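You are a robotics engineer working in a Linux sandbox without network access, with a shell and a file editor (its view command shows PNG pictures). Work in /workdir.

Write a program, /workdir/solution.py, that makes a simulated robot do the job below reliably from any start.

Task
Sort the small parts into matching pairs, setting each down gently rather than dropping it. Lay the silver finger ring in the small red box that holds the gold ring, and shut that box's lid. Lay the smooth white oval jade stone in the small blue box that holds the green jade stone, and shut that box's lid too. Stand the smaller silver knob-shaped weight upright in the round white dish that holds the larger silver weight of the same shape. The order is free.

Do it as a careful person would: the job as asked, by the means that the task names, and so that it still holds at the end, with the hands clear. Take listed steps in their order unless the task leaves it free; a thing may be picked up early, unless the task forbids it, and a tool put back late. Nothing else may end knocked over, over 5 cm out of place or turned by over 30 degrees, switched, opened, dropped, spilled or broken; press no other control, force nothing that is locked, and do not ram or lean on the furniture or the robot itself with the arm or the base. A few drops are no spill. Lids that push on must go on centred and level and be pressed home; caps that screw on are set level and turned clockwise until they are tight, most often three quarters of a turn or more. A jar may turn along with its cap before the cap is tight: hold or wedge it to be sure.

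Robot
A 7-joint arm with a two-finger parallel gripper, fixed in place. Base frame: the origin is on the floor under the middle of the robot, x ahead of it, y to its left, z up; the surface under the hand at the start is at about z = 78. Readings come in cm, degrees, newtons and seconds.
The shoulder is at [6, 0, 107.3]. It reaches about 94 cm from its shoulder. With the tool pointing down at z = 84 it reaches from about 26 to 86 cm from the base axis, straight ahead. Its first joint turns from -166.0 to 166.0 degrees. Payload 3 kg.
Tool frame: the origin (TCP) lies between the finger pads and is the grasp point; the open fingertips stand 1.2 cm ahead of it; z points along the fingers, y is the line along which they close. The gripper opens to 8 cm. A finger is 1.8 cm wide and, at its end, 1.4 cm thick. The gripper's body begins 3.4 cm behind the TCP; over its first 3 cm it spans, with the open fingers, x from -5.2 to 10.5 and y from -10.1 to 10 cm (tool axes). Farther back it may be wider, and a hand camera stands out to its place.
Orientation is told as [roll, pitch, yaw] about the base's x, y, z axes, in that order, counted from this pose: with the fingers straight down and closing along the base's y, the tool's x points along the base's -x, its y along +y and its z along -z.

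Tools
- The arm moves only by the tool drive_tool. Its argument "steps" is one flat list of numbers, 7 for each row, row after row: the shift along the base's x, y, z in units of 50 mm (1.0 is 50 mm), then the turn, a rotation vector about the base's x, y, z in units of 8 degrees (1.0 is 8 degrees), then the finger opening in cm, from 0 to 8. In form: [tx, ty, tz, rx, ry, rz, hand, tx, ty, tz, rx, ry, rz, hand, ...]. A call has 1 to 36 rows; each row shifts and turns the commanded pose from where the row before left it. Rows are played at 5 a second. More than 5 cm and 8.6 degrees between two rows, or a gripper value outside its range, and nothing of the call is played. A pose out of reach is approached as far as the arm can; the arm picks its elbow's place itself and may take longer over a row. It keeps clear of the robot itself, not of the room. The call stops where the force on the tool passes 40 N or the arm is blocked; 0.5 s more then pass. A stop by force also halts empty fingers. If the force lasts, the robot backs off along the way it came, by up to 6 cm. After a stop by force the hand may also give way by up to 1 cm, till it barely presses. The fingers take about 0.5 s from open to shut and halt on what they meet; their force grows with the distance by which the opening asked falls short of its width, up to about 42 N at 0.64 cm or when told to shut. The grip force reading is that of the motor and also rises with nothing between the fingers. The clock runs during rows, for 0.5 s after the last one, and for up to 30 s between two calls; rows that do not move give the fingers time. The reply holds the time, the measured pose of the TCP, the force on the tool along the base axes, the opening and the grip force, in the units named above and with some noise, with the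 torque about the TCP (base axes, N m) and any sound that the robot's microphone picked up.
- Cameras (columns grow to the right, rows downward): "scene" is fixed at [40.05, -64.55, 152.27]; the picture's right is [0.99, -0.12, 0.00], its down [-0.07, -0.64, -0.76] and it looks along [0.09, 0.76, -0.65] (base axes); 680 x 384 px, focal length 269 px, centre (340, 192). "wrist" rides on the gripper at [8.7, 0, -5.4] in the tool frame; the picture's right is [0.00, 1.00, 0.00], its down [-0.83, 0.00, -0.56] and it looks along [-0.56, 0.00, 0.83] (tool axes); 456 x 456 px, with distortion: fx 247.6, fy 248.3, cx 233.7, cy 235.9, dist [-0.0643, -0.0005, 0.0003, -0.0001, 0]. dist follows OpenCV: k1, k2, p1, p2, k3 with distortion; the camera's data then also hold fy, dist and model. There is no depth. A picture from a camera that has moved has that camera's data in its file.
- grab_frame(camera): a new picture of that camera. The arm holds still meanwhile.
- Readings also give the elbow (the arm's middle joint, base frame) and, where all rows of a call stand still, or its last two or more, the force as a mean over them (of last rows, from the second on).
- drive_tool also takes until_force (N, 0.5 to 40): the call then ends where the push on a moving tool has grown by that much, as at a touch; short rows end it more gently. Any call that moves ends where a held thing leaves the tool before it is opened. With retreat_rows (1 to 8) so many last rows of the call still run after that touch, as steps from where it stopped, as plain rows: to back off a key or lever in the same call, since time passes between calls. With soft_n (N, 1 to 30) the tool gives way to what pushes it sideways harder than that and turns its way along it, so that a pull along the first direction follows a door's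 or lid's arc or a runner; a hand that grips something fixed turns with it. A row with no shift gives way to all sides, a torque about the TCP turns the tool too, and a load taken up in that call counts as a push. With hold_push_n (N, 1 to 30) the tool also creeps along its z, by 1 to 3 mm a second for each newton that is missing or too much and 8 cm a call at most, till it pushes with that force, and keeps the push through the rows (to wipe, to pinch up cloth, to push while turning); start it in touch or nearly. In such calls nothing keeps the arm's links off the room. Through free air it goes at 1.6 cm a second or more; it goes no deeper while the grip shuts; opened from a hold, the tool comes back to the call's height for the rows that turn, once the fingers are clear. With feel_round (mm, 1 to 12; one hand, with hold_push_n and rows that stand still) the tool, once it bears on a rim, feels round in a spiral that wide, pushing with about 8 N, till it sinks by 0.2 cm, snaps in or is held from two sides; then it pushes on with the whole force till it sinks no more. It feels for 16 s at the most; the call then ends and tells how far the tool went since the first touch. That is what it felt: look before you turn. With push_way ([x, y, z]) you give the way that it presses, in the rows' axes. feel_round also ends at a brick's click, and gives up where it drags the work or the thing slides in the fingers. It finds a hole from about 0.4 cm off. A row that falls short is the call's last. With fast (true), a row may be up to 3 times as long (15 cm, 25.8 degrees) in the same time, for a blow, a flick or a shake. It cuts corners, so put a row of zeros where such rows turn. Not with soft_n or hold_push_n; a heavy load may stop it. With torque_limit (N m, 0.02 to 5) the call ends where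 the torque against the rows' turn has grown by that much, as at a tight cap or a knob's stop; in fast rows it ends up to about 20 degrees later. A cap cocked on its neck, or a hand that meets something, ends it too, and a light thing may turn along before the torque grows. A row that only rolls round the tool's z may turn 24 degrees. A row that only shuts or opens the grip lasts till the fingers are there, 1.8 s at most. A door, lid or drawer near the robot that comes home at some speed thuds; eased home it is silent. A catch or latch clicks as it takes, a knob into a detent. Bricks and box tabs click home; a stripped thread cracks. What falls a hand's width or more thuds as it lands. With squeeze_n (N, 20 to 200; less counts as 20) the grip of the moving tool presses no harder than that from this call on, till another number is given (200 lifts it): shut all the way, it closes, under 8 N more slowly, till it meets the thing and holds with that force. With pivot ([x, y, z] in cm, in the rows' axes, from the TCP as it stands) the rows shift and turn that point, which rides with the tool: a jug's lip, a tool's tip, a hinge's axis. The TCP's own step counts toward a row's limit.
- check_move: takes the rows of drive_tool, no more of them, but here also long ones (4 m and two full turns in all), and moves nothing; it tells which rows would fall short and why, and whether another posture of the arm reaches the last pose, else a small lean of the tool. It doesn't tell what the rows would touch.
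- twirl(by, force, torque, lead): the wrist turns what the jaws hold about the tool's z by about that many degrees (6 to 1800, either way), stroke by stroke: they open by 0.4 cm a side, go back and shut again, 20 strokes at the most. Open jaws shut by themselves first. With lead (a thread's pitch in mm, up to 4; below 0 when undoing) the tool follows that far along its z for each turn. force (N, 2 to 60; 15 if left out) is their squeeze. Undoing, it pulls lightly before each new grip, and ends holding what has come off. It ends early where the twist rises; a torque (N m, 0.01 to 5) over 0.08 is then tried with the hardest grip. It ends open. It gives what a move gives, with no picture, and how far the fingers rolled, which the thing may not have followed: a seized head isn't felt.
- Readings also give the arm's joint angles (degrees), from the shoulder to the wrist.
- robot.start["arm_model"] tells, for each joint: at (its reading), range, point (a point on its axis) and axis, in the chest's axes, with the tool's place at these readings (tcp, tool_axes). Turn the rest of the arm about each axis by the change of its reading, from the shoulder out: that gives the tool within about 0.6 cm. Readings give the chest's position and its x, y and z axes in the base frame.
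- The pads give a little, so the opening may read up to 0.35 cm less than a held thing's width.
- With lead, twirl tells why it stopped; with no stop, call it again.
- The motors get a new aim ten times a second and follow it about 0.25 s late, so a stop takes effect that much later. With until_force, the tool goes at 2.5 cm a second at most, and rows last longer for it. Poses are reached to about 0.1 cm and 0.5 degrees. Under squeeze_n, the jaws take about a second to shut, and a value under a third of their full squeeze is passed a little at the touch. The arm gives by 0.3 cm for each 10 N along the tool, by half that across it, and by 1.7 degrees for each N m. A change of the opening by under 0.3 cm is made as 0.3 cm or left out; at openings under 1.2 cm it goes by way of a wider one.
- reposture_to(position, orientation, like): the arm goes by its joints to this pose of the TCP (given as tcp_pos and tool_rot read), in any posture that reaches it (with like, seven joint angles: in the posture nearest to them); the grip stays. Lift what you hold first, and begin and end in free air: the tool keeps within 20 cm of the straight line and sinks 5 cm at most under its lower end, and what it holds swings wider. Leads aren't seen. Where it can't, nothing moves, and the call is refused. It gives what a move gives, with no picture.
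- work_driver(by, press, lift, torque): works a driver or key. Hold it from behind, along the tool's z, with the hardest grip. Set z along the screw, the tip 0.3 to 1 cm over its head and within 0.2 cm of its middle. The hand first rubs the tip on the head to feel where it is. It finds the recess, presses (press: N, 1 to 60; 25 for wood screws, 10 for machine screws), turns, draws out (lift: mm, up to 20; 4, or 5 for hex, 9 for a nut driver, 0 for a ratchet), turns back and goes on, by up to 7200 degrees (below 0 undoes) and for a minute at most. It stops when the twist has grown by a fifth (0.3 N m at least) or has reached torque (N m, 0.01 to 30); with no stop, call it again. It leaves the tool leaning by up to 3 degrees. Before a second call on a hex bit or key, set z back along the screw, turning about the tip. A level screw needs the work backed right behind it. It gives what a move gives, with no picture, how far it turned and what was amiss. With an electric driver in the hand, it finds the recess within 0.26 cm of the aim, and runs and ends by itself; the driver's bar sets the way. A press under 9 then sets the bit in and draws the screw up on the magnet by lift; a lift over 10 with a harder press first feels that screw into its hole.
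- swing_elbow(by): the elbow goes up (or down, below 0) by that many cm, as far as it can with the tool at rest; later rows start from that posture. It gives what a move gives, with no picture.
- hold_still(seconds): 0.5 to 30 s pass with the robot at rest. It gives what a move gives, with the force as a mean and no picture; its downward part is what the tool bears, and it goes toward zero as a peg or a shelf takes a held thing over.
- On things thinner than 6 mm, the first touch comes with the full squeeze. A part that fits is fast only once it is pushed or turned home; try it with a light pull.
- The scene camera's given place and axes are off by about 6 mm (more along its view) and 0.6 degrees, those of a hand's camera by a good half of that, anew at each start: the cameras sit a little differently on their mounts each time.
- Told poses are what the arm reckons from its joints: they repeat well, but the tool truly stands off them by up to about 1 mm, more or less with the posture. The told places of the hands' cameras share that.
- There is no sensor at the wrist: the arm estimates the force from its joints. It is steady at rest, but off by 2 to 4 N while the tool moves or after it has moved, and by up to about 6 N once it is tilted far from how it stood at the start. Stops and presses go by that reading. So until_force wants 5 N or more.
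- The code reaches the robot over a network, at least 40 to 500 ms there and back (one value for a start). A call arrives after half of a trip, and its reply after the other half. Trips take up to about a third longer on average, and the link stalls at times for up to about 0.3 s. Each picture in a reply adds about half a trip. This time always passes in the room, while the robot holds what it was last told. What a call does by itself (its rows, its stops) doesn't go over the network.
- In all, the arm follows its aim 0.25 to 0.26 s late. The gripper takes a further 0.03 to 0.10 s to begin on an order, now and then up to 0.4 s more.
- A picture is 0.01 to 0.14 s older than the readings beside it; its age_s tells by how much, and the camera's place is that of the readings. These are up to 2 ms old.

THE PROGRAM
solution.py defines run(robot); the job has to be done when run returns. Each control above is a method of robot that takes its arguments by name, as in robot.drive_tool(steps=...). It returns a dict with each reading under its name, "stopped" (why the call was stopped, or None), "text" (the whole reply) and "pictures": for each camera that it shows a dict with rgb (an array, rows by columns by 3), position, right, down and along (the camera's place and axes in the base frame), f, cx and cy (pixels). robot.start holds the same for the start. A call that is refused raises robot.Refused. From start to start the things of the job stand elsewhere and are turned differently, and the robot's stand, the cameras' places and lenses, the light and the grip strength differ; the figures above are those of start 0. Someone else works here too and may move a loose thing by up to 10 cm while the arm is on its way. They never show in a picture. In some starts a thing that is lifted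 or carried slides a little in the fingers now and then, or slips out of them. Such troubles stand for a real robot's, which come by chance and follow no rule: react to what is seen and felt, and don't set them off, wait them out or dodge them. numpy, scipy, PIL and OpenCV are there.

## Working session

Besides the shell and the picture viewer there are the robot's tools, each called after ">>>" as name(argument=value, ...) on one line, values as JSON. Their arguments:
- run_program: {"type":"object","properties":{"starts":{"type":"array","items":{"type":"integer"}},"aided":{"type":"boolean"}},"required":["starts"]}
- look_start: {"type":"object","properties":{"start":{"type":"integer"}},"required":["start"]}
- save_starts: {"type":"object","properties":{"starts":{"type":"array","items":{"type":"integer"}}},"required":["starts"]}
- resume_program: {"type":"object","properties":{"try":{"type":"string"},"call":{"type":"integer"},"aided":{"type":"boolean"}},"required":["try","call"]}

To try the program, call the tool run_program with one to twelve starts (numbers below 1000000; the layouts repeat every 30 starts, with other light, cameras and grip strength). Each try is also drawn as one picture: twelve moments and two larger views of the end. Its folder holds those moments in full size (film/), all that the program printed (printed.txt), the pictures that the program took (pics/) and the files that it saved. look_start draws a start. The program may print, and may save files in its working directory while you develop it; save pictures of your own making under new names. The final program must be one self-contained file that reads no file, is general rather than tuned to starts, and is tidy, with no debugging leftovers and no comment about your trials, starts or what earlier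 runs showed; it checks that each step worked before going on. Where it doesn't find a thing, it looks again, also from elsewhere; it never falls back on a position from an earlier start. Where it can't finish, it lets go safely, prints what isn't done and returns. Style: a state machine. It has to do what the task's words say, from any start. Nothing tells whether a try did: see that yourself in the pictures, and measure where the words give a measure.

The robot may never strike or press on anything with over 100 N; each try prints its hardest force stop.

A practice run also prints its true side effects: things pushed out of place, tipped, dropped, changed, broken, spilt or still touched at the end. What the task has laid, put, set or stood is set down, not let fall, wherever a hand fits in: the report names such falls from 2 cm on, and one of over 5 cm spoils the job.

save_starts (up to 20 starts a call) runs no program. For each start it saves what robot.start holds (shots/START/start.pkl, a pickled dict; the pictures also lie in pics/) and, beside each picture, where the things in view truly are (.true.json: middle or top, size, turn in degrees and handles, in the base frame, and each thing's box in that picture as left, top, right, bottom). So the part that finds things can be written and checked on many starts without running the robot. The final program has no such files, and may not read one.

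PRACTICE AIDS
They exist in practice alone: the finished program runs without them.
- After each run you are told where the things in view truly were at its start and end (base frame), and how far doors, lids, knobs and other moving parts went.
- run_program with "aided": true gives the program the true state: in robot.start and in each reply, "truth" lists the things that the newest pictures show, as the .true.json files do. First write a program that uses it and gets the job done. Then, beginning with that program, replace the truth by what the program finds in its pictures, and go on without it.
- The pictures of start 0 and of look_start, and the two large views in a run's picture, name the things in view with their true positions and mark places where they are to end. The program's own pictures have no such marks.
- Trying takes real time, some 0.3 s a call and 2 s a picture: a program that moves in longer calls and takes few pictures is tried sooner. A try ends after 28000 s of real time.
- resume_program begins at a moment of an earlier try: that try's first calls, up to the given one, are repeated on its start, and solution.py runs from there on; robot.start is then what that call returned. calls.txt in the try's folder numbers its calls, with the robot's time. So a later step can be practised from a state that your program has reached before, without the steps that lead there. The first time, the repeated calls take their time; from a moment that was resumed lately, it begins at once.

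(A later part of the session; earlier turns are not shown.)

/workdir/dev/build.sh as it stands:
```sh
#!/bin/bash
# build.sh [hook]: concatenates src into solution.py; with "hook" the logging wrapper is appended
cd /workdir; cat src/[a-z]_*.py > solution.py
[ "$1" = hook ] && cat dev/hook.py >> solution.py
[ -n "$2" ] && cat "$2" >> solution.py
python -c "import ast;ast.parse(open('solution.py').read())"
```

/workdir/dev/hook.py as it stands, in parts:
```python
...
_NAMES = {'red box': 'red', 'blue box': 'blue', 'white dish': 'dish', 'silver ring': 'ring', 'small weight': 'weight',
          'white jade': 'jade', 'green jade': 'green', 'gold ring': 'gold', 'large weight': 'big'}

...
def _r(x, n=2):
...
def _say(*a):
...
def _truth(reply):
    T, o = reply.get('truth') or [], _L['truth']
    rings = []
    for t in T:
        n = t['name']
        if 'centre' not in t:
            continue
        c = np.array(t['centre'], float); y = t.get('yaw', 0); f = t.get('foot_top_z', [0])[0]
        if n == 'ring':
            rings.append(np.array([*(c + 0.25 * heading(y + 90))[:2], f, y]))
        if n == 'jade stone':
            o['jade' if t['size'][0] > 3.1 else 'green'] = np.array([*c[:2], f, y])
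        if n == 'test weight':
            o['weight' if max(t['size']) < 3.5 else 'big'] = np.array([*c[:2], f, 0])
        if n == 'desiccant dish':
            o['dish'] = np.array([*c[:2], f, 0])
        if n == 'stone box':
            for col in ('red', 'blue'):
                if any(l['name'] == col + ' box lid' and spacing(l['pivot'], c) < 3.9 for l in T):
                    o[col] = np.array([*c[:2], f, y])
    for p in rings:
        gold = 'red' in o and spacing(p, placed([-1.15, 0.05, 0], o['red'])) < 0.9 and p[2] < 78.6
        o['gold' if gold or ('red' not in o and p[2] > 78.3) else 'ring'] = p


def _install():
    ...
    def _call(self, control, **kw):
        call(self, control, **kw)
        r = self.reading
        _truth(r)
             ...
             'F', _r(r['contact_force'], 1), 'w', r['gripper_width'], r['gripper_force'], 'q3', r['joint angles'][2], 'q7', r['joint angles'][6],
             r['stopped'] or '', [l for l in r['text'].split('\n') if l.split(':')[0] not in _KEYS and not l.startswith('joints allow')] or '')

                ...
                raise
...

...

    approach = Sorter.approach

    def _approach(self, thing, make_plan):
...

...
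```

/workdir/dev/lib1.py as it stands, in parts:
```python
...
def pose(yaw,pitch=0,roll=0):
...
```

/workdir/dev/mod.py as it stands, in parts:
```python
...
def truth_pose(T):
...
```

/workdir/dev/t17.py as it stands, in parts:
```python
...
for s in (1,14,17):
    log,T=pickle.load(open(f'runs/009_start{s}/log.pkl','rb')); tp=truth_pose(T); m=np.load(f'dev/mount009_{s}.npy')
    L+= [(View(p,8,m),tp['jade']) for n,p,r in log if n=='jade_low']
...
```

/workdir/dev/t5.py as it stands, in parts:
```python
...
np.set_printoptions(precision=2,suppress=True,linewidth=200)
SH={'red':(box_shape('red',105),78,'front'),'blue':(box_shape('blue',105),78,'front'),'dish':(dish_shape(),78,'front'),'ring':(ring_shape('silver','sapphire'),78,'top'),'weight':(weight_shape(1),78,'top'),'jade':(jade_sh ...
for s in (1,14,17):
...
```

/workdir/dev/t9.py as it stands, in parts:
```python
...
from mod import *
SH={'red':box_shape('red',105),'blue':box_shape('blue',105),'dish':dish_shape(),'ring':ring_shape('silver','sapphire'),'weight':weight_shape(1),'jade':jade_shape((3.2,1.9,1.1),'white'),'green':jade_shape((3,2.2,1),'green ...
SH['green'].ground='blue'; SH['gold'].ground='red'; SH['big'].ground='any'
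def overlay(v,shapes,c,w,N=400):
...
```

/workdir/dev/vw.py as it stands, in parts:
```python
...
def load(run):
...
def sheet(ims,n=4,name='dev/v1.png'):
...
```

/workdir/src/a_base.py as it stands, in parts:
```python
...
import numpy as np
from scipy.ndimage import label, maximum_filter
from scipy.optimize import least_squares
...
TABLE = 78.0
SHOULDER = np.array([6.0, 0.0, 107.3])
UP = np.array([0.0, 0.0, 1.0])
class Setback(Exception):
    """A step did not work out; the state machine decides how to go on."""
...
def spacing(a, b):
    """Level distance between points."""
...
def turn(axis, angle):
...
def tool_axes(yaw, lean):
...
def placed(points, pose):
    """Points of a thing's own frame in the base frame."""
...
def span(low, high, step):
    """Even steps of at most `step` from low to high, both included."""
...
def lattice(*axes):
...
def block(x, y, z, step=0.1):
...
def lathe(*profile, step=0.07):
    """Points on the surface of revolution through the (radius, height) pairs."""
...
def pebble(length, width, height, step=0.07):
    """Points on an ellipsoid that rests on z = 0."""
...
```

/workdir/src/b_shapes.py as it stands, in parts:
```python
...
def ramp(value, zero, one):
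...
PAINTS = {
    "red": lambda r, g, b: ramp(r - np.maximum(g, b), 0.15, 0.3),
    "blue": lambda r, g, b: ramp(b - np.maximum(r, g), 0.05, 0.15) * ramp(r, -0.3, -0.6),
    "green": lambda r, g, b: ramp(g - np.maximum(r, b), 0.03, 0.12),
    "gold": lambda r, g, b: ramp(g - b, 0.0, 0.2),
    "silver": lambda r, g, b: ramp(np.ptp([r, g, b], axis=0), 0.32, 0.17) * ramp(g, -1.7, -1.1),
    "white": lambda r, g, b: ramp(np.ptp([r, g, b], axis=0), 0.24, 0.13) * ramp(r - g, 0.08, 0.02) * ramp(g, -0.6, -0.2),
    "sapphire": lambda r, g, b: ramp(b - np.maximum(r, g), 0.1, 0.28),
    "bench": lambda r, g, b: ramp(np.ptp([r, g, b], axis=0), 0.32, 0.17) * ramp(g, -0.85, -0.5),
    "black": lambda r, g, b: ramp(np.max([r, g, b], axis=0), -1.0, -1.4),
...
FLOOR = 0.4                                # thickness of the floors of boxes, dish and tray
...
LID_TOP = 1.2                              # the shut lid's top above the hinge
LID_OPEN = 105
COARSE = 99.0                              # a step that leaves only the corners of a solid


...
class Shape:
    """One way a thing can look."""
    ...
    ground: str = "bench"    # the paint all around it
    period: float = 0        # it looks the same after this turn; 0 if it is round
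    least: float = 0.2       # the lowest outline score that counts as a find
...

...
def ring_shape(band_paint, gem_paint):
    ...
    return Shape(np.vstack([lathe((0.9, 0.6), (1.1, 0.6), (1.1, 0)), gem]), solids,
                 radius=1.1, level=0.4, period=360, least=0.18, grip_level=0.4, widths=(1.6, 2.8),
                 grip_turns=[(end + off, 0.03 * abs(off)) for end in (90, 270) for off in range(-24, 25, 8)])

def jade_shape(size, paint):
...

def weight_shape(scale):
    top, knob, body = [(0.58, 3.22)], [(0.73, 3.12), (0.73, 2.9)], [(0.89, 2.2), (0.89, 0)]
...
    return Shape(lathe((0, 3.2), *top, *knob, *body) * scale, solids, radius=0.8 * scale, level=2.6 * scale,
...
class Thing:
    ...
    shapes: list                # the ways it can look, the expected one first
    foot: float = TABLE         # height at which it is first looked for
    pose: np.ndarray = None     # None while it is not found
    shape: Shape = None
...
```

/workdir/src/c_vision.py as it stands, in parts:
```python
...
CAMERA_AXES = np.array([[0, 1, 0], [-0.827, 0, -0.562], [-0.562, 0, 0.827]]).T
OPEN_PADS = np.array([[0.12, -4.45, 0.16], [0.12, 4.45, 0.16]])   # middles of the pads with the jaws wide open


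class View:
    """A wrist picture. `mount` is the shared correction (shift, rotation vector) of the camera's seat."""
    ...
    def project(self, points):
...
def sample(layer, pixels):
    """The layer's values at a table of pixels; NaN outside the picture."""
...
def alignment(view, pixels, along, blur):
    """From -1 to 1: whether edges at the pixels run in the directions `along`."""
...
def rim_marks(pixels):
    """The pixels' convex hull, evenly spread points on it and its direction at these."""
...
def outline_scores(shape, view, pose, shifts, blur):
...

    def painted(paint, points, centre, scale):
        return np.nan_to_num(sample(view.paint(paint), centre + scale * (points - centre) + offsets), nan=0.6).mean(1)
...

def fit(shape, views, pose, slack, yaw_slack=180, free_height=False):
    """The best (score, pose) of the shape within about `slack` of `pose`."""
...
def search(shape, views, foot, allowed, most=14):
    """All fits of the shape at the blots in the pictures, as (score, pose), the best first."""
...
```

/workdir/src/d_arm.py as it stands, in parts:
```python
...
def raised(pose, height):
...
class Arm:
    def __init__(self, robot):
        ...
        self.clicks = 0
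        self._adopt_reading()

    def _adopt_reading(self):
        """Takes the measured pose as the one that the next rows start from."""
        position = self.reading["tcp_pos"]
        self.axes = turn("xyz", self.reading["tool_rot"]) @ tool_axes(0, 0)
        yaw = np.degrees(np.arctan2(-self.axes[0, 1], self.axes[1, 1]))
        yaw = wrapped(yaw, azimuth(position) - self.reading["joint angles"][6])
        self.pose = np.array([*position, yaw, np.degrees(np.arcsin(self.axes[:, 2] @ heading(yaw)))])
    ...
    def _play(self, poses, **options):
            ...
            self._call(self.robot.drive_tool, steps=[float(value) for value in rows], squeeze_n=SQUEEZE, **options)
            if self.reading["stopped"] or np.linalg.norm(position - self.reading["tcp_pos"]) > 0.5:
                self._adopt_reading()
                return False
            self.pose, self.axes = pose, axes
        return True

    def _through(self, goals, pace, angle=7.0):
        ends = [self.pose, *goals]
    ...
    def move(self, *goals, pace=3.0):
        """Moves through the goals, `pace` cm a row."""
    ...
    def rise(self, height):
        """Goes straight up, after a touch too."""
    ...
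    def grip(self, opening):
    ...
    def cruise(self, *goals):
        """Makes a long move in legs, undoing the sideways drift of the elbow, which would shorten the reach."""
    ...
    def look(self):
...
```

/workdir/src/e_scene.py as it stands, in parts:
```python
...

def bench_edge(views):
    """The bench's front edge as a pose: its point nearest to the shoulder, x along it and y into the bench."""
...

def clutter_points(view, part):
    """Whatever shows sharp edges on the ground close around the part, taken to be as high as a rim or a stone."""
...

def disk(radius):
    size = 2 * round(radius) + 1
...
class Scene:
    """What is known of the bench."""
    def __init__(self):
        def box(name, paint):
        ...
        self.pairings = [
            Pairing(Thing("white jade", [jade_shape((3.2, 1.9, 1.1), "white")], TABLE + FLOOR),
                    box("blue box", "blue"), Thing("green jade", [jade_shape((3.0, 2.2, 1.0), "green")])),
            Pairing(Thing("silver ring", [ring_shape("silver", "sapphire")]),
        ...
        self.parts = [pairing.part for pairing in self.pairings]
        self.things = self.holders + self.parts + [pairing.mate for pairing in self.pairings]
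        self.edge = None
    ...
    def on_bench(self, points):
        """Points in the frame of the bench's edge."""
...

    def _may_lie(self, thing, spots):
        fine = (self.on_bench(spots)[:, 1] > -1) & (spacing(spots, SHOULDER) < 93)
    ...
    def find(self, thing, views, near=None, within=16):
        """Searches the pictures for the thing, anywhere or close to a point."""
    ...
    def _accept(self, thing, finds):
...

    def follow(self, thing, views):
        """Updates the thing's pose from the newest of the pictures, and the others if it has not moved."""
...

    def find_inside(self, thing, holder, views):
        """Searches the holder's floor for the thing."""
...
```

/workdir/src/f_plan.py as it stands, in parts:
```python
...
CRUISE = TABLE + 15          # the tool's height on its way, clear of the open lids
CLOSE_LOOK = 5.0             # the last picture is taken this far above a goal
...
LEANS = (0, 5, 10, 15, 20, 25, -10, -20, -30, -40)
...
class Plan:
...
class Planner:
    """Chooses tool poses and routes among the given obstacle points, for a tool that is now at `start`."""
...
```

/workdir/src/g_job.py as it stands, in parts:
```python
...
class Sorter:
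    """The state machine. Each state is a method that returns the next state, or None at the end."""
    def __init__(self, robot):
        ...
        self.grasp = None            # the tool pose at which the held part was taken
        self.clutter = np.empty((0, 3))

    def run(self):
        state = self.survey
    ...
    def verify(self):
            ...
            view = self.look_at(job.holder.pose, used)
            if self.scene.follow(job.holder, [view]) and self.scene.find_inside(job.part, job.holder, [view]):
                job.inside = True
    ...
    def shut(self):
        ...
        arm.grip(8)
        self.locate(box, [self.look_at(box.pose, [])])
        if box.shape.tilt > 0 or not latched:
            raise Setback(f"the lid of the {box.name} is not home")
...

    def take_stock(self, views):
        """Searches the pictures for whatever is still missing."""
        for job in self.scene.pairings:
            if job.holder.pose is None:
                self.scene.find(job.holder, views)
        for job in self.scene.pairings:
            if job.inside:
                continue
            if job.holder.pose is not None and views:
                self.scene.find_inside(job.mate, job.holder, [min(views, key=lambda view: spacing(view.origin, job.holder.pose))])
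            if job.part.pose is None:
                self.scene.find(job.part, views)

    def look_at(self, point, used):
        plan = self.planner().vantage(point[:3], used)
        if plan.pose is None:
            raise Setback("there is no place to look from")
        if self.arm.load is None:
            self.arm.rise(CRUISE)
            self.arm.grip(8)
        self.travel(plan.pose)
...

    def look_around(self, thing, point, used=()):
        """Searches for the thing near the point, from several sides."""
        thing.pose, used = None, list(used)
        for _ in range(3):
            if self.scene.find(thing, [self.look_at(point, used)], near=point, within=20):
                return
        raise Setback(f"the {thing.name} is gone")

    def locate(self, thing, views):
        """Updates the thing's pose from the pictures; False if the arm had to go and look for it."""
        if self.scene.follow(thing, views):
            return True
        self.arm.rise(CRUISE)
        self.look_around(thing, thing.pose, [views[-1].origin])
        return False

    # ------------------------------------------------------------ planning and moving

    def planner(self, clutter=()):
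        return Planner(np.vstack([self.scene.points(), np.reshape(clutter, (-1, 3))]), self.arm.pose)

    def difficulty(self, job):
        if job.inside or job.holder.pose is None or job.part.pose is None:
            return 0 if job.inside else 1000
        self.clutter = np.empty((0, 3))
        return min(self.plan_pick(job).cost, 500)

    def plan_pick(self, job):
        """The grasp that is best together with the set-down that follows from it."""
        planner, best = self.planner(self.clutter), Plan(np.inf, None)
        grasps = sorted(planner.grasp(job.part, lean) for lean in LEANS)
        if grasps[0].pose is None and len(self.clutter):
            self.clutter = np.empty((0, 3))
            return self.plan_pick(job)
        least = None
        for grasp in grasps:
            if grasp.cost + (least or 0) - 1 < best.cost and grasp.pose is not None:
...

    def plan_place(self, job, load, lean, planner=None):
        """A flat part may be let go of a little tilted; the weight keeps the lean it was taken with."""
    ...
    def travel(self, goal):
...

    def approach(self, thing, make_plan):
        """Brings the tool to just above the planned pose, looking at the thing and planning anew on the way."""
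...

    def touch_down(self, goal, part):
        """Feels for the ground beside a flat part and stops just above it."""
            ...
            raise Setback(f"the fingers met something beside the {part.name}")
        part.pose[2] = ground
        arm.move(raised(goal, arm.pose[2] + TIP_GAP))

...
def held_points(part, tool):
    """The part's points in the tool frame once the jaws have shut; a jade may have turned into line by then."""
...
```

View /workdir/dev/v1.png

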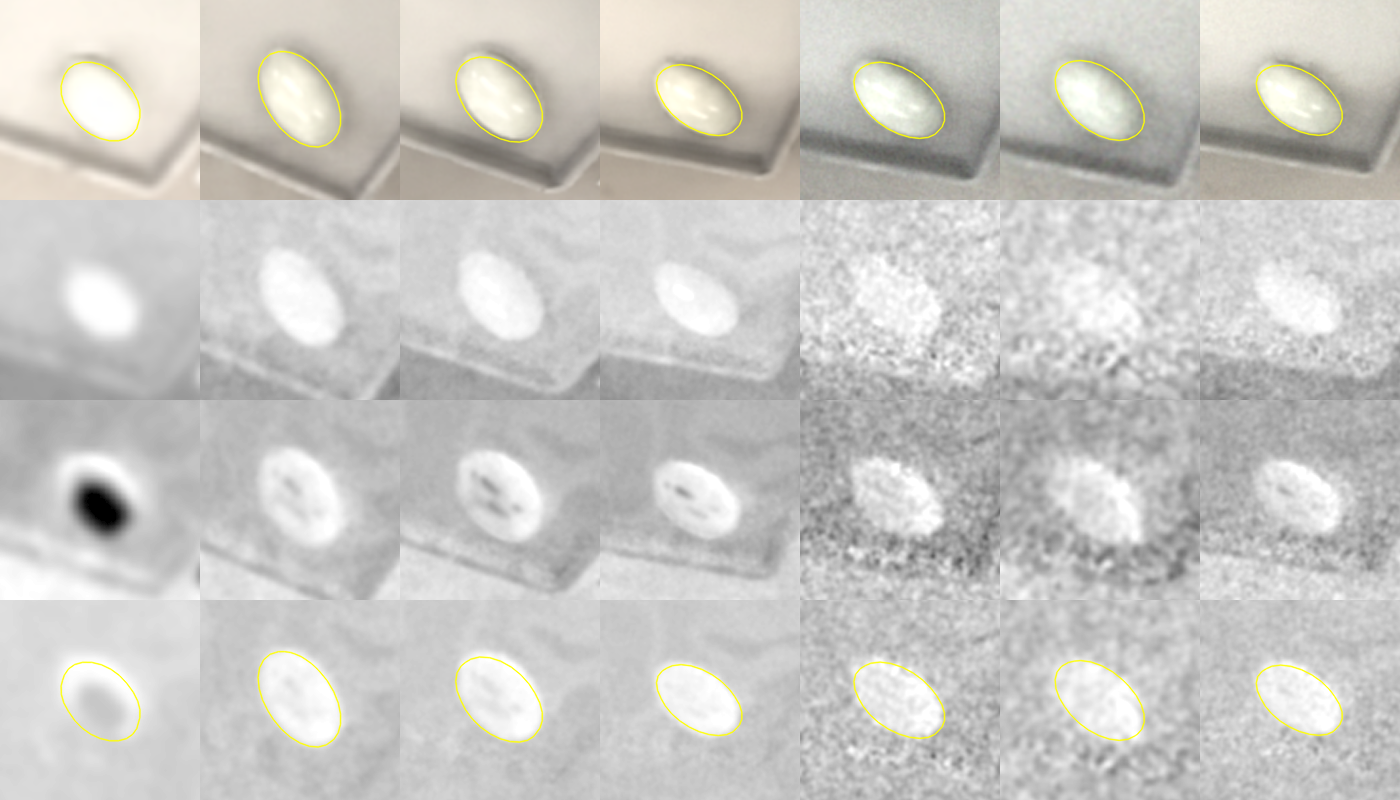

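```bash
cd /workdir; python - <<'E'
s=open('src/c_vision.py').read()
old=s[s.index('    def painted(paint'):s.index('def fit(')]
new='''    def around(paint, points, centre, *scales):
        return sample(view.paint(paint), np.vstack([centre + scale * (points - centre) for scale in scales]) + offsets)

    hulls, edges, paints = [], [], []
    for solid, paint, scale in shape.solids:
        hull, points, along = rim_marks(view.project(placed(solid, pose)))
        free = [all(cv2.pointPolygonTest(other, tuple(point), True) < -0.5 for other in hulls) for point in points]
        hulls.append(hull)
        if any(free):
            edges.append(alignment(view, points[free] + offsets, along[free], blur))
            inside = around(paint or shape.ground, points[free], points.mean(0), scale)
            paints.append(np.nan_to_num(inside, nan=0.85).mean(1))
    edges = np.hstack(edges)
    outline = np.nansum(edges, axis=1) / np.where(np.isfinite(edges), 1.0, 0.3).sum(1)
    points = rim_marks(np.vstack(hulls))[1]
    if shape.tint:
        inner, outer = (around("tint", points, points.mean(0), *(1 + side * TINT_BANDS)) for side in (-1, 1))
        outline = 0.25 * outline + 0.75 * np.tanh(np.nan_to_num(inner - outer).mean(1) / shape.tint)
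    ground = np.nan_to_num(around(shape.ground, points, points.mean(0), 1.35), nan=0.7).mean(1)
    return outline * (0.15 + 0.85 * np.min(paints, axis=0)) * (0.1 + 0.9 * ground ** 2)


'''
s=s.replace(old,new).replace("# middles of the pads with the jaws wide open\n","# middles of the pads with the jaws wide open\nTINT_BANDS = np.array([0.05, 0.12, 0.2, 0.3])                     # either side of an outline, in radii\n")
open('src/c_vision.py','w').write(s)

s=open('src/b_shapes.py').read()
s=s.replace('''ramp(g, -0.85, -0.5),''','''ramp(g, -1.2, -0.8),
    "pale": lambda r, g, b: ramp(np.ptp([r, g, b], axis=0), 0.32, 0.17) * ramp(g, -0.9, -0.25),
    "tint": lambda r, g, b: g - (r + b) / 2,''')
s=s.replace('''    period: float = 0 ''','''    tint: float = 0          # by how much it is greener than that
    period: float = 0 ''')
old=s[s.index('def jade_shape'):s.index('def weight_shape')]
s=s.replace(old,'''def jade_shape(size, paint, tint):
    return Shape(pebble(*size), [(pebble(*size, step=0.4), paint, 0.7)], radius=(size[0] + size[1]) / 4,
                 level=size[2] / 2, ground="pale", tint=tint, period=180, least=0.28, grip_level=size[2] / 2,
                 grip_turns=[(end + off, 0.04 * abs(off)) for end in (0, 180) for off in range(-30, 31, 5)],
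                 widths=(1.3, 3.3))


def tray_shape():
    outer, inner = (block((-x, x), (-y, y), (1.2, 1.2), step) for x, y, step in ((12, 5.5, 0.1), (11.7, 5.2, 1.0)))
    rim = outer[(np.abs(outer[:, :2]) > [11.69, 5.19]).any(1)]
    return Shape(rim, [(inner, "any", 0.5), (rim[::5], "any", 0.5)], radius=2.5, level=1.2, ground="any", period=180)


''')
open('src/b_shapes.py','w').write(s)

s=open('src/e_scene.py').read()
s=s.replace(s[s.index('def clutter_points'):s.index('def disk(')],'')
s=s.replace('(3.2, 1.9, 1.1), "white")','(3.2, 1.9, 1.1), "white", 0.04)').replace('(3.0, 2.2, 1.0), "green")','(3.0, 2.2, 1.0), "green", 0.25)')
s=s.replace('''        self.things = self.holders + self.parts + [pairing.mate for pairing in self.pairings]''','''        self.tray = Thing("tray", [tray_shape()])
        self.things = self.holders + self.parts + [pairing.mate for pairing in self.pairings] + [self.tray]''')
old=s[s.index('    def follow('):s.index('    def find_inside')]
s=s.replace(old,'''    def refit(self, thing, views, shapes, slack=1.2):
        """Fits each of the shapes where the thing was and takes the best."""
        fits = [(*fit(shape, views, thing.pose, slack, 30), shape) for shape in shapes]
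        return self._accept(thing, [(score / shape.least, pose, shape) for score, pose, shape in fits])

    def follow(self, thing, views):
        """Updates the thing's pose from the newest of the pictures, and the others if it has not moved."""
        before = thing.pose
        if not (self.refit(thing, views[-1:], [thing.shape]) or self.find(thing, views[-1:], near=before)):
            return False
        if len(views) > 1 and spacing(thing.pose, before) < 0.5:
            thing.pose = fit(thing.shape, views, thing.pose, 0.2, 0)[1]
        return True

    def find_tray(self, stone, views):
        """Searches for the tray that the stone lies on."""
        shape, middle = self.tray.shapes[0], np.array([*stone.pose[:2], TABLE, self.edge[3]])
        views = sorted(views, key=lambda view: spacing(view.origin, middle))[:3]
        starts = placed(lattice(span(-9, 9, 3), span(-3, 3, 3), [0]), middle)
        fits = [fit(shape, views, np.append(start, middle[3]), 1.5, 0) for start in starts]
        return self._accept(self.tray, [(score / shape.least, pose, shape) for score, pose in fits])

''')
open('src/e_scene.py','w').write(s)

s=open('src/d_arm.py').read()
s=s.replace("            self.pose, self.axes = pose, axes\n","            self._adopt_reading()\n            self._settle(pose)\n")
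old=s[s.index('            if self.reading["stopped"] or np.linalg'):s.index('    def _through')]
s=s.replace(old,'''            self._adopt_reading()
            if self.reading["stopped"] or np.linalg.norm(position - self.pose[:3]) > 0.6:
                return False
            self.pose += 0.6 * (pose - self.pose)       # each move ends a little off at random
            self.axes = tool_axes(*self.pose[3:])
        return True

''')
open('src/d_arm.py','w').write(s)
E
sed -i "s/'white'),'green'/'white',0.04),'green'/; s/1),'green')/1),'green',0.25)/" dev/t9.py; sed -i "s/'white'),78.4/'white',0.04),78.4/" dev/t5.py
python dev/t11.py;  python dev/t5.py | grep -v -e red -e blue -e dish
```

```text
  red    6 med [ 0.47  0.03 -0.03 -0.16] mad [0.19 0.04 0.05 0.7 ] [0.34 0.36 0.36 0.59 0.69 0.74]
  blue   9 med [ 0.46  0.06  0.03 -0.62] mad [0.23 0.04 0.05 0.  ] [0.29 0.33 0.36 0.37 0.46 0.61 0.64 0.65 0.65]
  dish   6 med [ 0.63 -0.02  0.08  0.  ] mad [0.05 0.03 0.07 0.  ] [0.52 0.53 0.6  0.65 0.66 0.66]
  ring   10 med [ 0.42 -0.03  0.04  2.19] mad [0.14 0.08 0.06 5.62] [0.   0.01 0.29 0.37 0.4  0.44 0.45 0.51 0.52 0.56]
  weight 10 med [0.41 0.09 0.01 0.  ] mad [0.07 0.11 0.07 0.  ] [0.28 0.32 0.37 0.38 0.4  0.42 0.44 0.46 0.48 0.51]
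  jade   6 med [ 0.4  -0.1   0.09 -1.56] mad [0.03 0.06 0.03 2.81] [0.37 0.38 0.39 0.41 0.42 0.45]
  green  9 med [ 0.78 -0.1   0.09 -2.5 ] mad [0.03 0.03 0.05 7.03] [0.33 0.76 0.77 0.77 0.78 0.8  0.8  0.8  0.82]
  gold   6 med [ 0.43 -0.06  0.04  1.25] mad [0.03 0.04 0.06 0.7 ] [0.37 0.42 0.43 0.44 0.47 0.48]
  big    6 med [0.4  0.07 0.08 0.  ] mad [0.02 0.03 0.05 0.  ] [0.35 0.39 0.4  0.41 0.41 0.46]
1 [0.12 0.21 0.45] [-0.1   0.09  0.12] all [0.11 0.2  0.45] [-0.16  0.1   0.08] 0.6
  ring 42 4.3 | 0.33*[ 0.09 -0.07  0.    2.81] 0.33*[ 0.09 -0.08  0.    2.81] 0.18[ 0. 22.] 0.14[ 9. 17.] | true 0.33
  weight 53 1.2 | 0.29*[ 0.03 -0.05  0.    0.  ] 0.29*[ 0.02 -0.03  0.    0.  ] 0.27[15. 22.] 0.23[17. -0.] | true 0.25
  jade 41 2.4 | 0.39[-11.  21.] 0.36[-9. 18.] 0.32[22. 18.] 0.31[ 1. 17.] | true 0.2
14 [ 0.03  0.03 -0.08] [0.17 0.13 0.16] all [ 0.04  0.05 -0.08] [0.29 0.14 0.18] 0.7
  ring 54 6.0 | 0.33*[-0.06 -0.18  0.    6.25] 0.10[21.  1.] 0.10[-11.  17.] 0.09[ 0. 22.] | true 0.33
  weight 66 1.6 | 0.34*[ 0.08 -0.06  0.    0.  ] 0.17[15. 21.] 0.17[15. 21.] 0.14[  2. -14.] | true 0.34
  jade 50 3.0 | 0.40[-12.  21.] 0.39*[ 0.07 -0.05  0.    7.62] 0.36[-4. 16.] 0.35[21. 18.] | true 0.39
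17 [0.29 0.02 0.12] [-0.02 -0.05  0.41] all [0.29 0.02 0.12] [-0.01 -0.07  0.4 ] 0.6
  ring 45 4.4 | 0.29[24. 18.] 0.15[ 0. 22.] 0.14[ 9. 18.] 0.11[-11.  17.] | true 0.09
  weight 52 1.2 | 0.42*[0.   0.04 0.   0.  ] 0.35[-4. 20.] 0.28[14. 22.] 0.23[17. -0.] | true 0.42
  jade 45 2.2 | 0.39[-39. -12.] 0.39[-11.  22.] 0.39[-38.  -5.] 0.37[-12.  18.] | true 0.36
```

```bash
cd /workdir; python - <<'E'
s=open('src/c_vision.py').read()
s=s.replace('''        outline = 0.25 * outline + 0.75 * np.tanh(np.nan_to_num(inner - outer).mean(1) / shape.tint)
''','''        greener = np.nan_to_num(inner - outer).reshape(len(shifts), len(TINT_BANDS), -1).mean(1)
        outline = np.tanh(greener / shape.tint).mean(1) * (0.6 + 0.6 * outline)
''')
open('src/c_vision.py','w').write(s)
E
sed -i "s/'white',0.04)/'white',0.02)/; s/'green',0.25)/'green',0.15)/" dev/t9.py dev/t5.py; sed -i 's/"white", 0.04)/"white", 0.02)/; s/"green", 0.25)/"green", 0.15)/' src/e_scene.py
python dev/t11.py | grep -e jade -e green;  python dev/t5.py | grep jade
cat > dev/t18.py <<'E'
import sys; sys.path.insert(0,'dev')
from vw import *
np.set_printoptions(precision=2,suppress=True,linewidth=200)
d=load('015_start3'); sc=Scene(); sc.edge=d['edge']; V=[e['v'] for e in d['views']]; tp=d['views'][18]['truth']
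j=sc.parts[0]; print([ (round(s,2),p) for s,p in search(j.shapes[0],V[12:18],78.4,lambda p:sc._may_lie(j,p))[:4]])
j.pose=tp['jade']; j.shape=j.shapes[0]; t=time.time(); print(sc.find_tray(j,V[12:18]),sc.tray.pose,time.time()-t)
for i in range(18,28):
    s,p=fit(j.shape,[V[i]],tp['jade']+[.3,.3,0,10],1.2,30); s2,p2=fit(sc.tray.shape,[V[i]],sc.tray.pose,0.5,0); print(i,d['views'][i]['pose'][2:],round(s,2),p-tp['jade'],round(s2,2),p2)
E
python dev/t18.py
```

```text
  jade   6 med [ 0.57 -0.12  0.11 -2.97] mad [0.06 0.05 0.03 2.11] [0.53 0.53 0.56 0.58 0.61 0.61]
  green  9 med [ 0.85 -0.11  0.05  2.19] mad [0.02 0.12 0.08 8.44] [0.3  0.83 0.85 0.85 0.85 0.85 0.86 0.92 0.92]
  jade 41 2.5 | 0.37[22. 18.] 0.31*[   0.22   -0.26    0.   -188.31] 0.28[-11.  21.] 0.25[ 1. 17.] | true 0.22
  jade 50 3.1 | 0.52*[ 0.09 -0.16  0.    0.12] 0.41[21. 18.] 0.37[22. 18.] 0.29[-11.  21.] | true 0.52
  jade 45 2.4 | 0.49*[   0.04   -0.16    0.   -189.25] 0.35[21. 18.] 0.35[23. 18.] 0.28[-11.  21.] | true 0.49
[(np.float64(0.37), array([ 71.44, -64.6 ,  78.4 , -93.75])), (np.float64(0.35), array([ 71.56, -63.25,  78.4 ,  87.19])), (np.float64(0.29), array([ 75.46, -30.16,  78.4 , -58.12])), (np.float64(0.22), array([ 76.02, -25.28,  78.4 ,  54.38]))]
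True [ 73.22 -33.88  78.   -90.  ] 0.5213894844055176
18 [93.   55.31 10.  ] 0.77 [-0.03 -0.01  0.    0.62] 0.21 [ 73.3  -34.04  78.   -90.  ]
19 [93.   28.13 15.  ] 0.75 [-0.04  0.01  0.    0.62] 0.27 [ 73.18 -34.04  78.   -90.  ]
20 [  93.   -145.94  -30.  ] 0.7 [ 0.04  0.04  0.   -0.31] 0.42 [ 73.44 -33.99  78.   -90.  ]
21 [93.   36.56  0.  ] 0.7 [-0.02  0.    0.   -1.25] 0.34 [ 73.37 -34.01  78.   -90.94]
22 [  93.   -143.44  -30.  ] 0.71 [ 0.01  0.04  0.   -0.31] 0.46 [ 73.42 -33.97  78.   -90.  ]
23 [93.  42.5 10. ] 0.76 [-0.06 -0.01  0.   -1.25] 0.24 [ 73.26 -33.99  78.   -90.  ]
24 [93.   28.12 15.  ] 0.75 [-0.05  0.01  0.    0.62] 0.27 [ 73.17 -34.01  78.   -90.  ]
25 [84.8  27.81  5.  ] 0.64 [-0.21 -0.04  0.   -4.06] 0.17 [ 73.34 -34.04  78.   -89.06]
26 [  93.   -150.94  -30.  ] 0.7 [ 0.03  0.05  0.   -0.31] 0.43 [ 73.42 -33.97  78.   -90.  ]
27 [93. 35.  5.] 0.69 [-0.01  0.02  0.   -0.31] 0.33 [ 73.3  -33.97  78.   -89.06]
```

```bash
cd /workdir; cat > dev/t19.py <<'E'
import sys; sys.path.insert(0,'dev')
from vw import *
np.set_printoptions(precision=2,suppress=True,linewidth=200)
L=[]
d=load('015_start3')
L+=[(e['v'],e['truth']) for e in d['views'][18:] if e['pose'][2]>90 and e['load'] is None][::3]
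for s in (1,14,17):
    log,T=pickle.load(open(f'runs/009_start{s}/log.pkl','rb')); tp=truth_pose(T); m=np.load(f'dev/mount009_{s}.npy')
    L+= [(View(p,8,m),tp) for n,p,r in log if n in('jade','weight','dish','box','ring')]
ims=[]
for k,z in (('jade',78.4),('ring',78),('weight',78)):
    T,F=[],[]
    for v,tp in L:
        for s,p in search(SH[k],[v],z,lambda p:spacing(p,v.origin)<20,8):
            if spacing(p,tp[k])<1: T.append(s)
            elif min(spacing(p,tp[o]) for o in('red','blue','dish'))>4.5: F.append((s,p,v))
    F.sort(key=lambda f:-f[0]); print(k,np.sort(T),np.array([f[0] for f in F[:10]]))
    for s,p,v in F[:8]:
        im=overlay(v,[(SH[k],p)],p[:3]+SH[k].level*UP*.6,3,180); cv2.putText(im,f'{k} {s:.2f}',(3,12),0,0.45,(0,255,0)); ims.append(im)
sheet(ims,8)
E
python dev/t19.py
```

```text
jade [0.52 0.53 0.58 0.7  0.7  0.7  0.75 0.76 0.77] [0.3  0.27 0.26 0.26 0.26 0.25 0.24 0.24 0.24 0.24]
ring [0.28 0.37 0.38 0.4  0.45 0.51] [0.2  0.18 0.17 0.13 0.12 0.1  0.1  0.09 0.09 0.09]
weight [0.33 0.38 0.4  0.4  0.46 0.48] [0.4  0.4  0.39 0.36 0.35 0.34 0.33 0.33 0.32 0.31]
```

View /workdir/dev/v1.png

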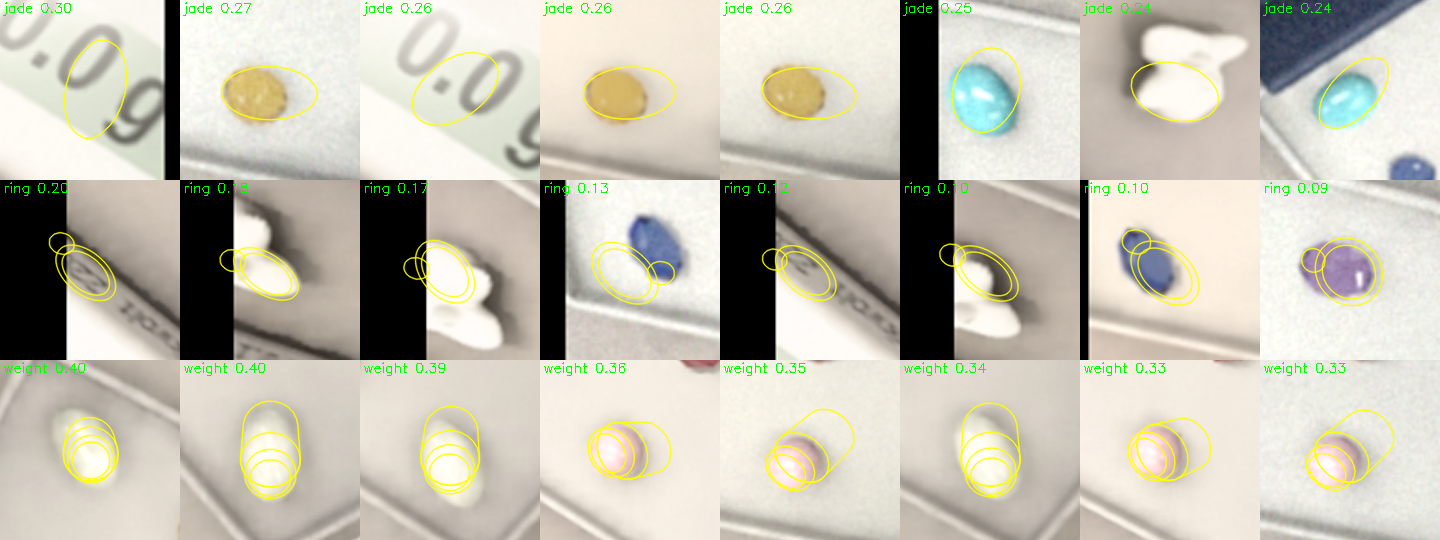

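```bash
cd /workdir; python - <<'E'
s=open('src/b_shapes.py').read()
s=s.replace('''    "white":''','''    "polished": lambda r, g, b: PAINTS["silver"](r, g, b) * ramp(morphological_gradient(g, 9), 0.35, 0.7),
    "white":''')
s=s.replace('''    solids = [(lathe(*part, step=COARSE) * scale, "silver", 0.6) for part in (top, knob, body[:1], body)]''','''    solids = [(lathe(*part, step=COARSE) * scale, "silver" if part is body else "polished", 0.8)
              for part in (top, knob, body[:1], body)]''')
s=s.replace("least=0.28, grip","least=0.38, grip").replace("least=0.18,","least=0.21,")
open('src/b_shapes.py','w').write(s)
s=open('src/a_base.py').read()
s=s.replace('import label, maximum_filter','import label, maximum_filter, morphological_gradient')
open('src/a_base.py','w').write(s)
E
sed -i "s/for k,z in (('jade',78.4),('ring',78),('weight',78))/for k,z in (('weight',78),)/" dev/t19.py; python dev/t19.py; python dev/t5.py | grep weight; python dev/t11.py | grep -e weight -e big
```

```text
weight [0.06 0.09 0.23 0.26 0.34 0.37 0.38 0.45 0.46] [0.19 0.16 0.14 0.14 0.14 0.14 0.14 0.14 0.13 0.13]
  weight 53 1.1 | 0.22*[ 0.01 -0.05  0.    0.  ] 0.22*[ 0.01 -0.06  0.    0.  ] 0.16[15. 22.] 0.16[15. 21.] | true 0.2
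  weight 66 1.8 | 0.31*[ 0.08 -0.06  0.    0.  ] 0.14[15. 21.] 0.14[15. 21.] 0.13[18.  0.] | true 0.31
  weight 52 1.4 | 0.32*[-0.    0.04  0.    0.  ] 0.19[17.  0.] 0.18[18. 21.] 0.17[14. 21.] | true 0.32
  weight 10 med [0.39 0.09 0.02 0.  ] mad [0.09 0.06 0.08 0.  ] [0.23 0.26 0.3  0.35 0.37 0.42 0.44 0.45 0.46 0.5 ]
  big    6 med [0.4  0.07 0.08 0.  ] mad [0.02 0.03 0.05 0.  ] [0.34 0.37 0.39 0.4  0.41 0.42]
```

```bash
cd /workdir; python - <<'E'
s=open('src/b_shapes.py').read()
s=s.replace('''    "tint":''','''    "ridge": lambda r, g, b: ramp(white_tophat(g, 9), 0.0, 0.15),
    "tint":''')
old=s[s.index('def tray_shape'):s.index('def weight_shape')]
s=s.replace(old,'''def tray_shape():
    def rim(inset, step):
        points = block((inset - 12, 12 - inset), (inset - 5.5, 5.5 - inset), (1.2, 1.2), step)
        return points[(np.abs(points[:, :2]) > [11.99 - inset, 5.49 - inset]).any(1)]

    solids = [(rim(0.3, 1), "any", 1), (rim(0.15, 1), "ridge", 1), (rim(0, 1), "any", 1)]
    return Shape(np.vstack([rim(0, 0.1), rim(0.15, 0.1), rim(0.3, 0.1)]), solids,
                 radius=2.0, level=1.2, ground="any", period=180, least=0.12)


''')
open('src/b_shapes.py','w').write(s)
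s=open('src/a_base.py').read()
s=s.replace('morphological_gradient\n','morphological_gradient, white_tophat\n')
open('src/a_base.py','w').write(s)
E
python dev/t18.py | tail -11; cat >> dev/t18.py <<'E'
for s in (1,14,17):
    log,T=pickle.load(open(f'runs/009_start{s}/log.pkl','rb')); tp=truth_pose(T); m=np.load(f'dev/mount009_{s}.npy'); tr=[t for t in T if t['name']=='sorting tray'][0]
    sc.edge=np.array([0,0,78,tp['blue'][3]]); j.pose=tp['jade']
    for k in('top','jade','jade_low'):
        V=[View(p,8,m) for n,p,r in log if n==k]; ok=sc.find_tray(j,V); print(s,k,ok,sc.tray.pose-[*tr['centre'][:2],78,tr['yaw']],fit(sc.tray.shape,V[:3],sc.tray.pose,0.1,0)[0].round(2))
E
python dev/t18.py | tail -9
```

```text
True [ 73.33 -33.9   78.   -89.06] 0.7417240142822266
18 [93.   55.31 10.  ] 0.77 [-0.03 -0.01  0.    0.62] 0.17 [ 73.32 -34.01  78.   -90.94]
19 [93.   28.13 15.  ] 0.75 [-0.04  0.01  0.    0.62] 0.21 [ 73.15 -34.01  78.   -90.94]
20 [  93.   -145.94  -30.  ] 0.7 [ 0.04  0.04  0.   -0.31] 0.33 [ 73.46 -33.98  78.   -90.  ]
21 [93.   36.56  0.  ] 0.7 [-0.02  0.    0.   -1.25] 0.31 [ 73.43 -34.01  78.   -90.  ]
22 [  93.   -143.44  -30.  ] 0.71 [ 0.01  0.04  0.   -0.31] 0.36 [ 73.44 -33.92  78.   -90.  ]
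23 [93.  42.5 10. ] 0.76 [-0.06 -0.01  0.   -1.25] 0.19 [ 73.24 -34.01  78.   -90.  ]
24 [93.   28.12 15.  ] 0.75 [-0.05  0.01  0.    0.62] 0.21 [ 73.15 -33.98  78.   -90.94]
25 [84.8  27.81  5.  ] 0.64 [-0.21 -0.04  0.   -4.06] 0.13 [ 73.32 -34.04  78.   -89.06]
26 [  93.   -150.94  -30.  ] 0.7 [ 0.03  0.05  0.   -0.31] 0.34 [ 73.44 -33.95  78.   -90.  ]
27 [93. 35.  5.] 0.69 [-0.01  0.02  0.   -0.31] 0.28 [ 73.37 -34.03  78.   -90.94]
1 top True [ 0.05 -0.17  0.    0.  ] 0.26
1 jade True [0.09 0.04 0.   0.  ] 0.41
1 jade_low True [0.16 0.05 0.   0.  ] 0.26
14 top True [-0.07  0.01  0.    0.94] 0.21
14 jade True [ 0.04 -0.07  0.    0.  ] 0.4
14 jade_low True [ 0.01 -0.19  0.    0.  ] 0.28
17 top True [ 0.01 -0.13  0.    0.  ] 0.25
17 jade True [0.05 0.01 0.   0.  ] 0.4
17 jade_low True [ 0.03 -0.07  0.   -0.94] 0.24
```

```bash
cd /workdir; python - <<'E'
s=open('src/e_scene.py').read()
old=s[s.index('    def _may_lie('):]
new='''    def ground(self, point):
        """Height of what a part at the point lies on."""
        tray = self.tray.pose
        on_tray = tray is not None and (np.abs((point[:3] - tray[:3]) @ turn("z", tray[3]))[:2] < TRAY_HALF).all()
        return TABLE + FLOOR * on_tray

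    def _may_lie(self, thing, spots):
        fine = (self.on_bench(spots)[:, 1] > -1) & (spacing(spots, SHOULDER) < 93)
        for other in self.holders + self.parts:
            if other is not thing and other.pose is not None:
                fine &= spacing(spots, other.pose) > other.shape.radius
        return fine

    def sightings(self, thing, views, shapes, near=None):
        """Where the thing seems to be, anywhere or close to a point: (merit, pose, shape), the best first."""
        def allowed(spots):
            return self._may_lie(thing, spots) & (True if near is None else spacing(spots, near) < NEAR)

        finds = [(score / shape.least, pose, shape) for shape in shapes
                 for score, pose in search(shape, views, TABLE + 0.2 * (thing in self.parts), allowed)]
        return sorted((find for find in finds if allowed(find[1][None])[0]), key=lambda find: -find[0])

    def _accept(self, thing, finds):
        merit, pose, shape = max(finds, key=lambda find: find[0], default=(0, None, None))
        if merit >= 1:
            thing.pose, thing.shape = pose, shape
        return merit >= 1

    def find(self, thing, views, near=None, shapes=None):
        """Searches the pictures for the thing, as it last looked unless `shapes` are given."""
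        if not self._accept(thing, self.sightings(thing, views, shapes or [thing.shape or thing.shapes[0]], near)):
            return False
        if thing.shape.tint:
            self.find_tray(thing, views)
        if thing in self.parts:
            thing.pose[2] = self.ground(thing.pose)
            self.refit(thing, views)
        return True

    def refit(self, thing, views, shapes=None):
        """Fits the thing anew about where it was."""
        fits = [(*fit(shape, views, thing.pose, 1.2, 30), shape) for shape in shapes or [thing.shape]]
        return self._accept(thing, [(score / shape.least, pose, shape) for score, pose, shape in fits])

    def still_there(self, thing, view):
        score, pose = fit(thing.shape, [view], thing.pose, 0.6, 0)
        return score > 0.6 * thing.shape.least and spacing(pose, thing.pose) < 0.5

    def find_tray(self, stone, views):
        """Searches for a tray under the stone."""
        shape, middle = self.tray.shapes[0], np.array([*stone.pose[:2], TABLE, self.edge[3]])
        starts = placed(lattice(span(-9, 9, 3), span(-3, 3, 3), [0]), middle)
        fits = [fit(shape, views, np.append(start, middle[3]), 1.5, 0) for start in starts]
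        self._accept(self.tray, [(score / shape.least, pose, shape) for score, pose in fits])

    def find_inside(self, thing, holder, view):
        """Searches the holder's floor for the thing."""
        shape = replace(thing.shapes[0], ground=holder.shape.paint or "any")
        score, pose = fit(shape, [view], holder.pose + [0, 0, FLOOR, 0], 2.3)
        return self._accept(thing, [(score / shape.least, pose, shape)])


'''
s=s.replace(old,new).replace(', "white", 0.02)], TABLE + FLOOR),',', "white", 0.02)]),')
s=s.replace("def bench_edge","NEAR = 16       # a thing that has been moved is searched for this far around\n\n\ndef bench_edge",1)
open('src/e_scene.py','w').write(s)

s=open('src/b_shapes.py').read()
s=s.replace("    foot: float = TABLE         # height at which it is first looked for\n","")
s=s.replace('''        points = block((inset - 12, 12 - inset), (inset - 5.5, 5.5 - inset), (1.2, 1.2), step)
        return points[(np.abs(points[:, :2]) > [11.99 - inset, 5.49 - inset]).any(1)]''','''        x, y = TRAY_HALF - inset
        points = block((-x, x), (-y, y), (1.2, 1.2), step)
        return points[np.isclose(np.abs(points[:, :2]), [x, y]).any(1)]''')
s=s.replace("LID_OPEN = 105\n","LID_OPEN = 105\nTRAY_HALF = np.array([12.0, 5.5])\n").replace("least=0.12","least=0.18")
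open('src/b_shapes.py','w').write(s)

s=open('src/g_job.py').read()
s=s.replace("        self.clutter = np.empty((0, 3))\n\n    def run","\n    def run")
s=s.replace('''            if self.scene.follow(job.holder, [view]) and self.scene.find_inside(job.part, job.holder, [view]):''','''            if self.locate(job.holder, view) and self.scene.find_inside(job.part, job.holder, view):''')
s=s.replace('''        self.locate(box, [self.look_at(box.pose, [])])
''','''        if not self.scene.refit(box, [self.look_at(box.pose, [])], box.shapes):
            self.look_around(box, box.pose)
''')
old=s[s.index('    def take_stock'):s.index('    def look_at')]
s=s.replace(old,'''    def take_stock(self, views):
        """Searches the pictures for whatever is still missing, and takes a close look at each likely part."""
        scene = self.scene
        for job in scene.pairings:
            if job.holder.pose is None:
                scene.find(job.holder, views, shapes=job.holder.shapes[:2])
            if job.holder.pose is not None and not job.inside:
                scene.find_inside(job.mate, job.holder, min(views, key=lambda v: spacing(v.origin, job.holder.pose)))
        for part in [job.part for job in scene.pairings if not job.inside and job.part.pose is None]:
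            tried = []
            for merit, pose, _ in scene.sightings(part, views, part.shapes):
                if merit < 0.45 or len(tried) == 4 or part.pose is not None:
                    break
                if all(spacing(pose, other) > 5 for other in tried):
                    tried.append(pose)
                    scene.find(part, [self.look_at(pose, [])], near=pose, shapes=part.shapes)

''')
old=s[s.index('    def look_around'):s.index('    def plan_place')]
s=s.replace(old,'''    def look_around(self, thing, point, used=()):
        """Searches for the thing near the point, from several sides."""
        thing.pose, used = None, list(used)
        for shapes in (None, None, thing.shapes):
            if self.scene.find(thing, [self.look_at(point, used)], point, shapes):
                return
        raise Setback(f"the {thing.name} is gone")

    def locate(self, thing, view):
        """Updates the thing's pose; False if the arm had to go and look for it."""
        if self.scene.refit(thing, [view]):
            return True
        self.look_around(thing, thing.pose)
        return False

    # ------------------------------------------------------------ planning and moving

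    def planner(self):
        return Planner(self.scene.points(), self.arm.pose)

    def difficulty(self, job):
        if job.inside or job.holder.pose is None or job.part.pose is None:
            return 0 if job.inside else 1000
        return min(self.plan_pick(job).cost, 500)

    def plan_pick(self, job):
        """The grasp that is best together with the set-down that follows from it."""
        planner, best, easiest = self.planner(), Plan(np.inf, None), np.inf
        for grasp in sorted(planner.grasp(job.part, lean) for lean in LEANS):
            if grasp.pose is not None and (best.pose is None or grasp.cost + easiest - 1 < best.cost):
                after = self.plan_place(job, held_points(job.part, grasp.pose), round(grasp.pose[4]), planner).cost
                easiest = min(easiest, after)
                best = min(best, Plan(grasp.cost + after, grasp.pose, grasp.opening))
        return best

''')
old=s[s.index('    def approach'):s.index('    def touch_down')]
s=s.replace(old,'''    def hover(self, thing, plan):
        if plan.pose is None:
            raise Setback(f"there is no room for the hand at the {thing.name}")
        self.travel(raised(plan.pose, CRUISE))

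    def approach(self, thing, make_plan):
        """Brings the tool to just above the planned pose, making sure on the way that the thing has not moved."""
        arm, doubted = self.arm, None
        for _ in range(6):
            self.hover(thing, make_plan())
            view = arm.look()
            if not self.locate(thing, view):
                continue
            if arm.load is not None:
                self.scene.find_inside(self.job.mate, thing, view)
            plan = make_plan()
            self.hover(thing, plan)
            if arm.load is None:
                arm.grip(plan.opening)
            arm.move(raised(plan.pose, min(plan.pose[2] + CLOSE_LOOK, CRUISE)), pace=1.5)
            if self.scene.still_there(thing, arm.look()) or (doubted is not None and spacing(doubted, thing.pose) < 0.4):
                return plan
            doubted = thing.pose
        raise Setback(f"the {thing.name} does not hold still")

''')
s=s.replace("        part.pose[2] = ground\n","        part.pose[2] = ground\n")
s=s.replace("        self.arm.rise(CRUISE)\n        self.arm.cruise(","        if self.arm.pose[2] < CRUISE - 0.5:\n            self.arm.rise(CRUISE)\n        self.arm.cruise(")
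open('src/g_job.py','w').write(s)
s=open('dev/hook.py').read()
s=s.replace("'large weight': 'big'}","'large weight': 'big', 'tray': 'tray'}").replace("        if n == 'desiccant dish':","        if n == 'sorting tray':\n            o['tray'] = np.array([*c[:2], f, y])\n        if n == 'desiccant dish':")
s=s.replace("    approach = Sorter.approach\n","""    still = Scene.still_there

    def _still(self, thing, view):
        ok = still(self, thing, view)
        score, pose = fit(thing.shape, [view], thing.pose, 0.6, 0)
        _say('  still', thing.name, ok, round(float(score), 2), _r(pose - thing.pose)[:2])
        return ok
    Scene.still_there = _still
    approach = Sorter.approach
""")
s=s.replace("not l.startswith('joints allow')]","not l.startswith(('joints allow', 'mean force', 'stopped in', 'out of reach, approached as far as the arm can: row 1'))]").replace("r['stopped'] or ''","(r['stopped'] or '')[:60]")
open('dev/hook.py','w').write(s)
E
cat > dev/lg.sh <<'E'
#!/bin/bash
# compact view of a log: lg.sh run [from] [to]; hides plain moves
grep -v -e ' look ' /workdir/runs/$1/log.txt | awk '!/^   #/ || /call [0-9]+ [0-9]+ \[/ || /\[.[a-z]+[: ]/ || /stop/' | sed 's/, /,/g; s/  */ /g; s/ q3.*q7 [-0-9.]*//; s/: the force on the tool changed by as muc.*asked\?//; s/ tilt 0//;s/next - //;s/,0.0,0.0\]/]/' | cut -c1-190 | sed -n "${2:-1},${3:-400}p"
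E
dev/build.sh hook
```

```text
(no output)
```

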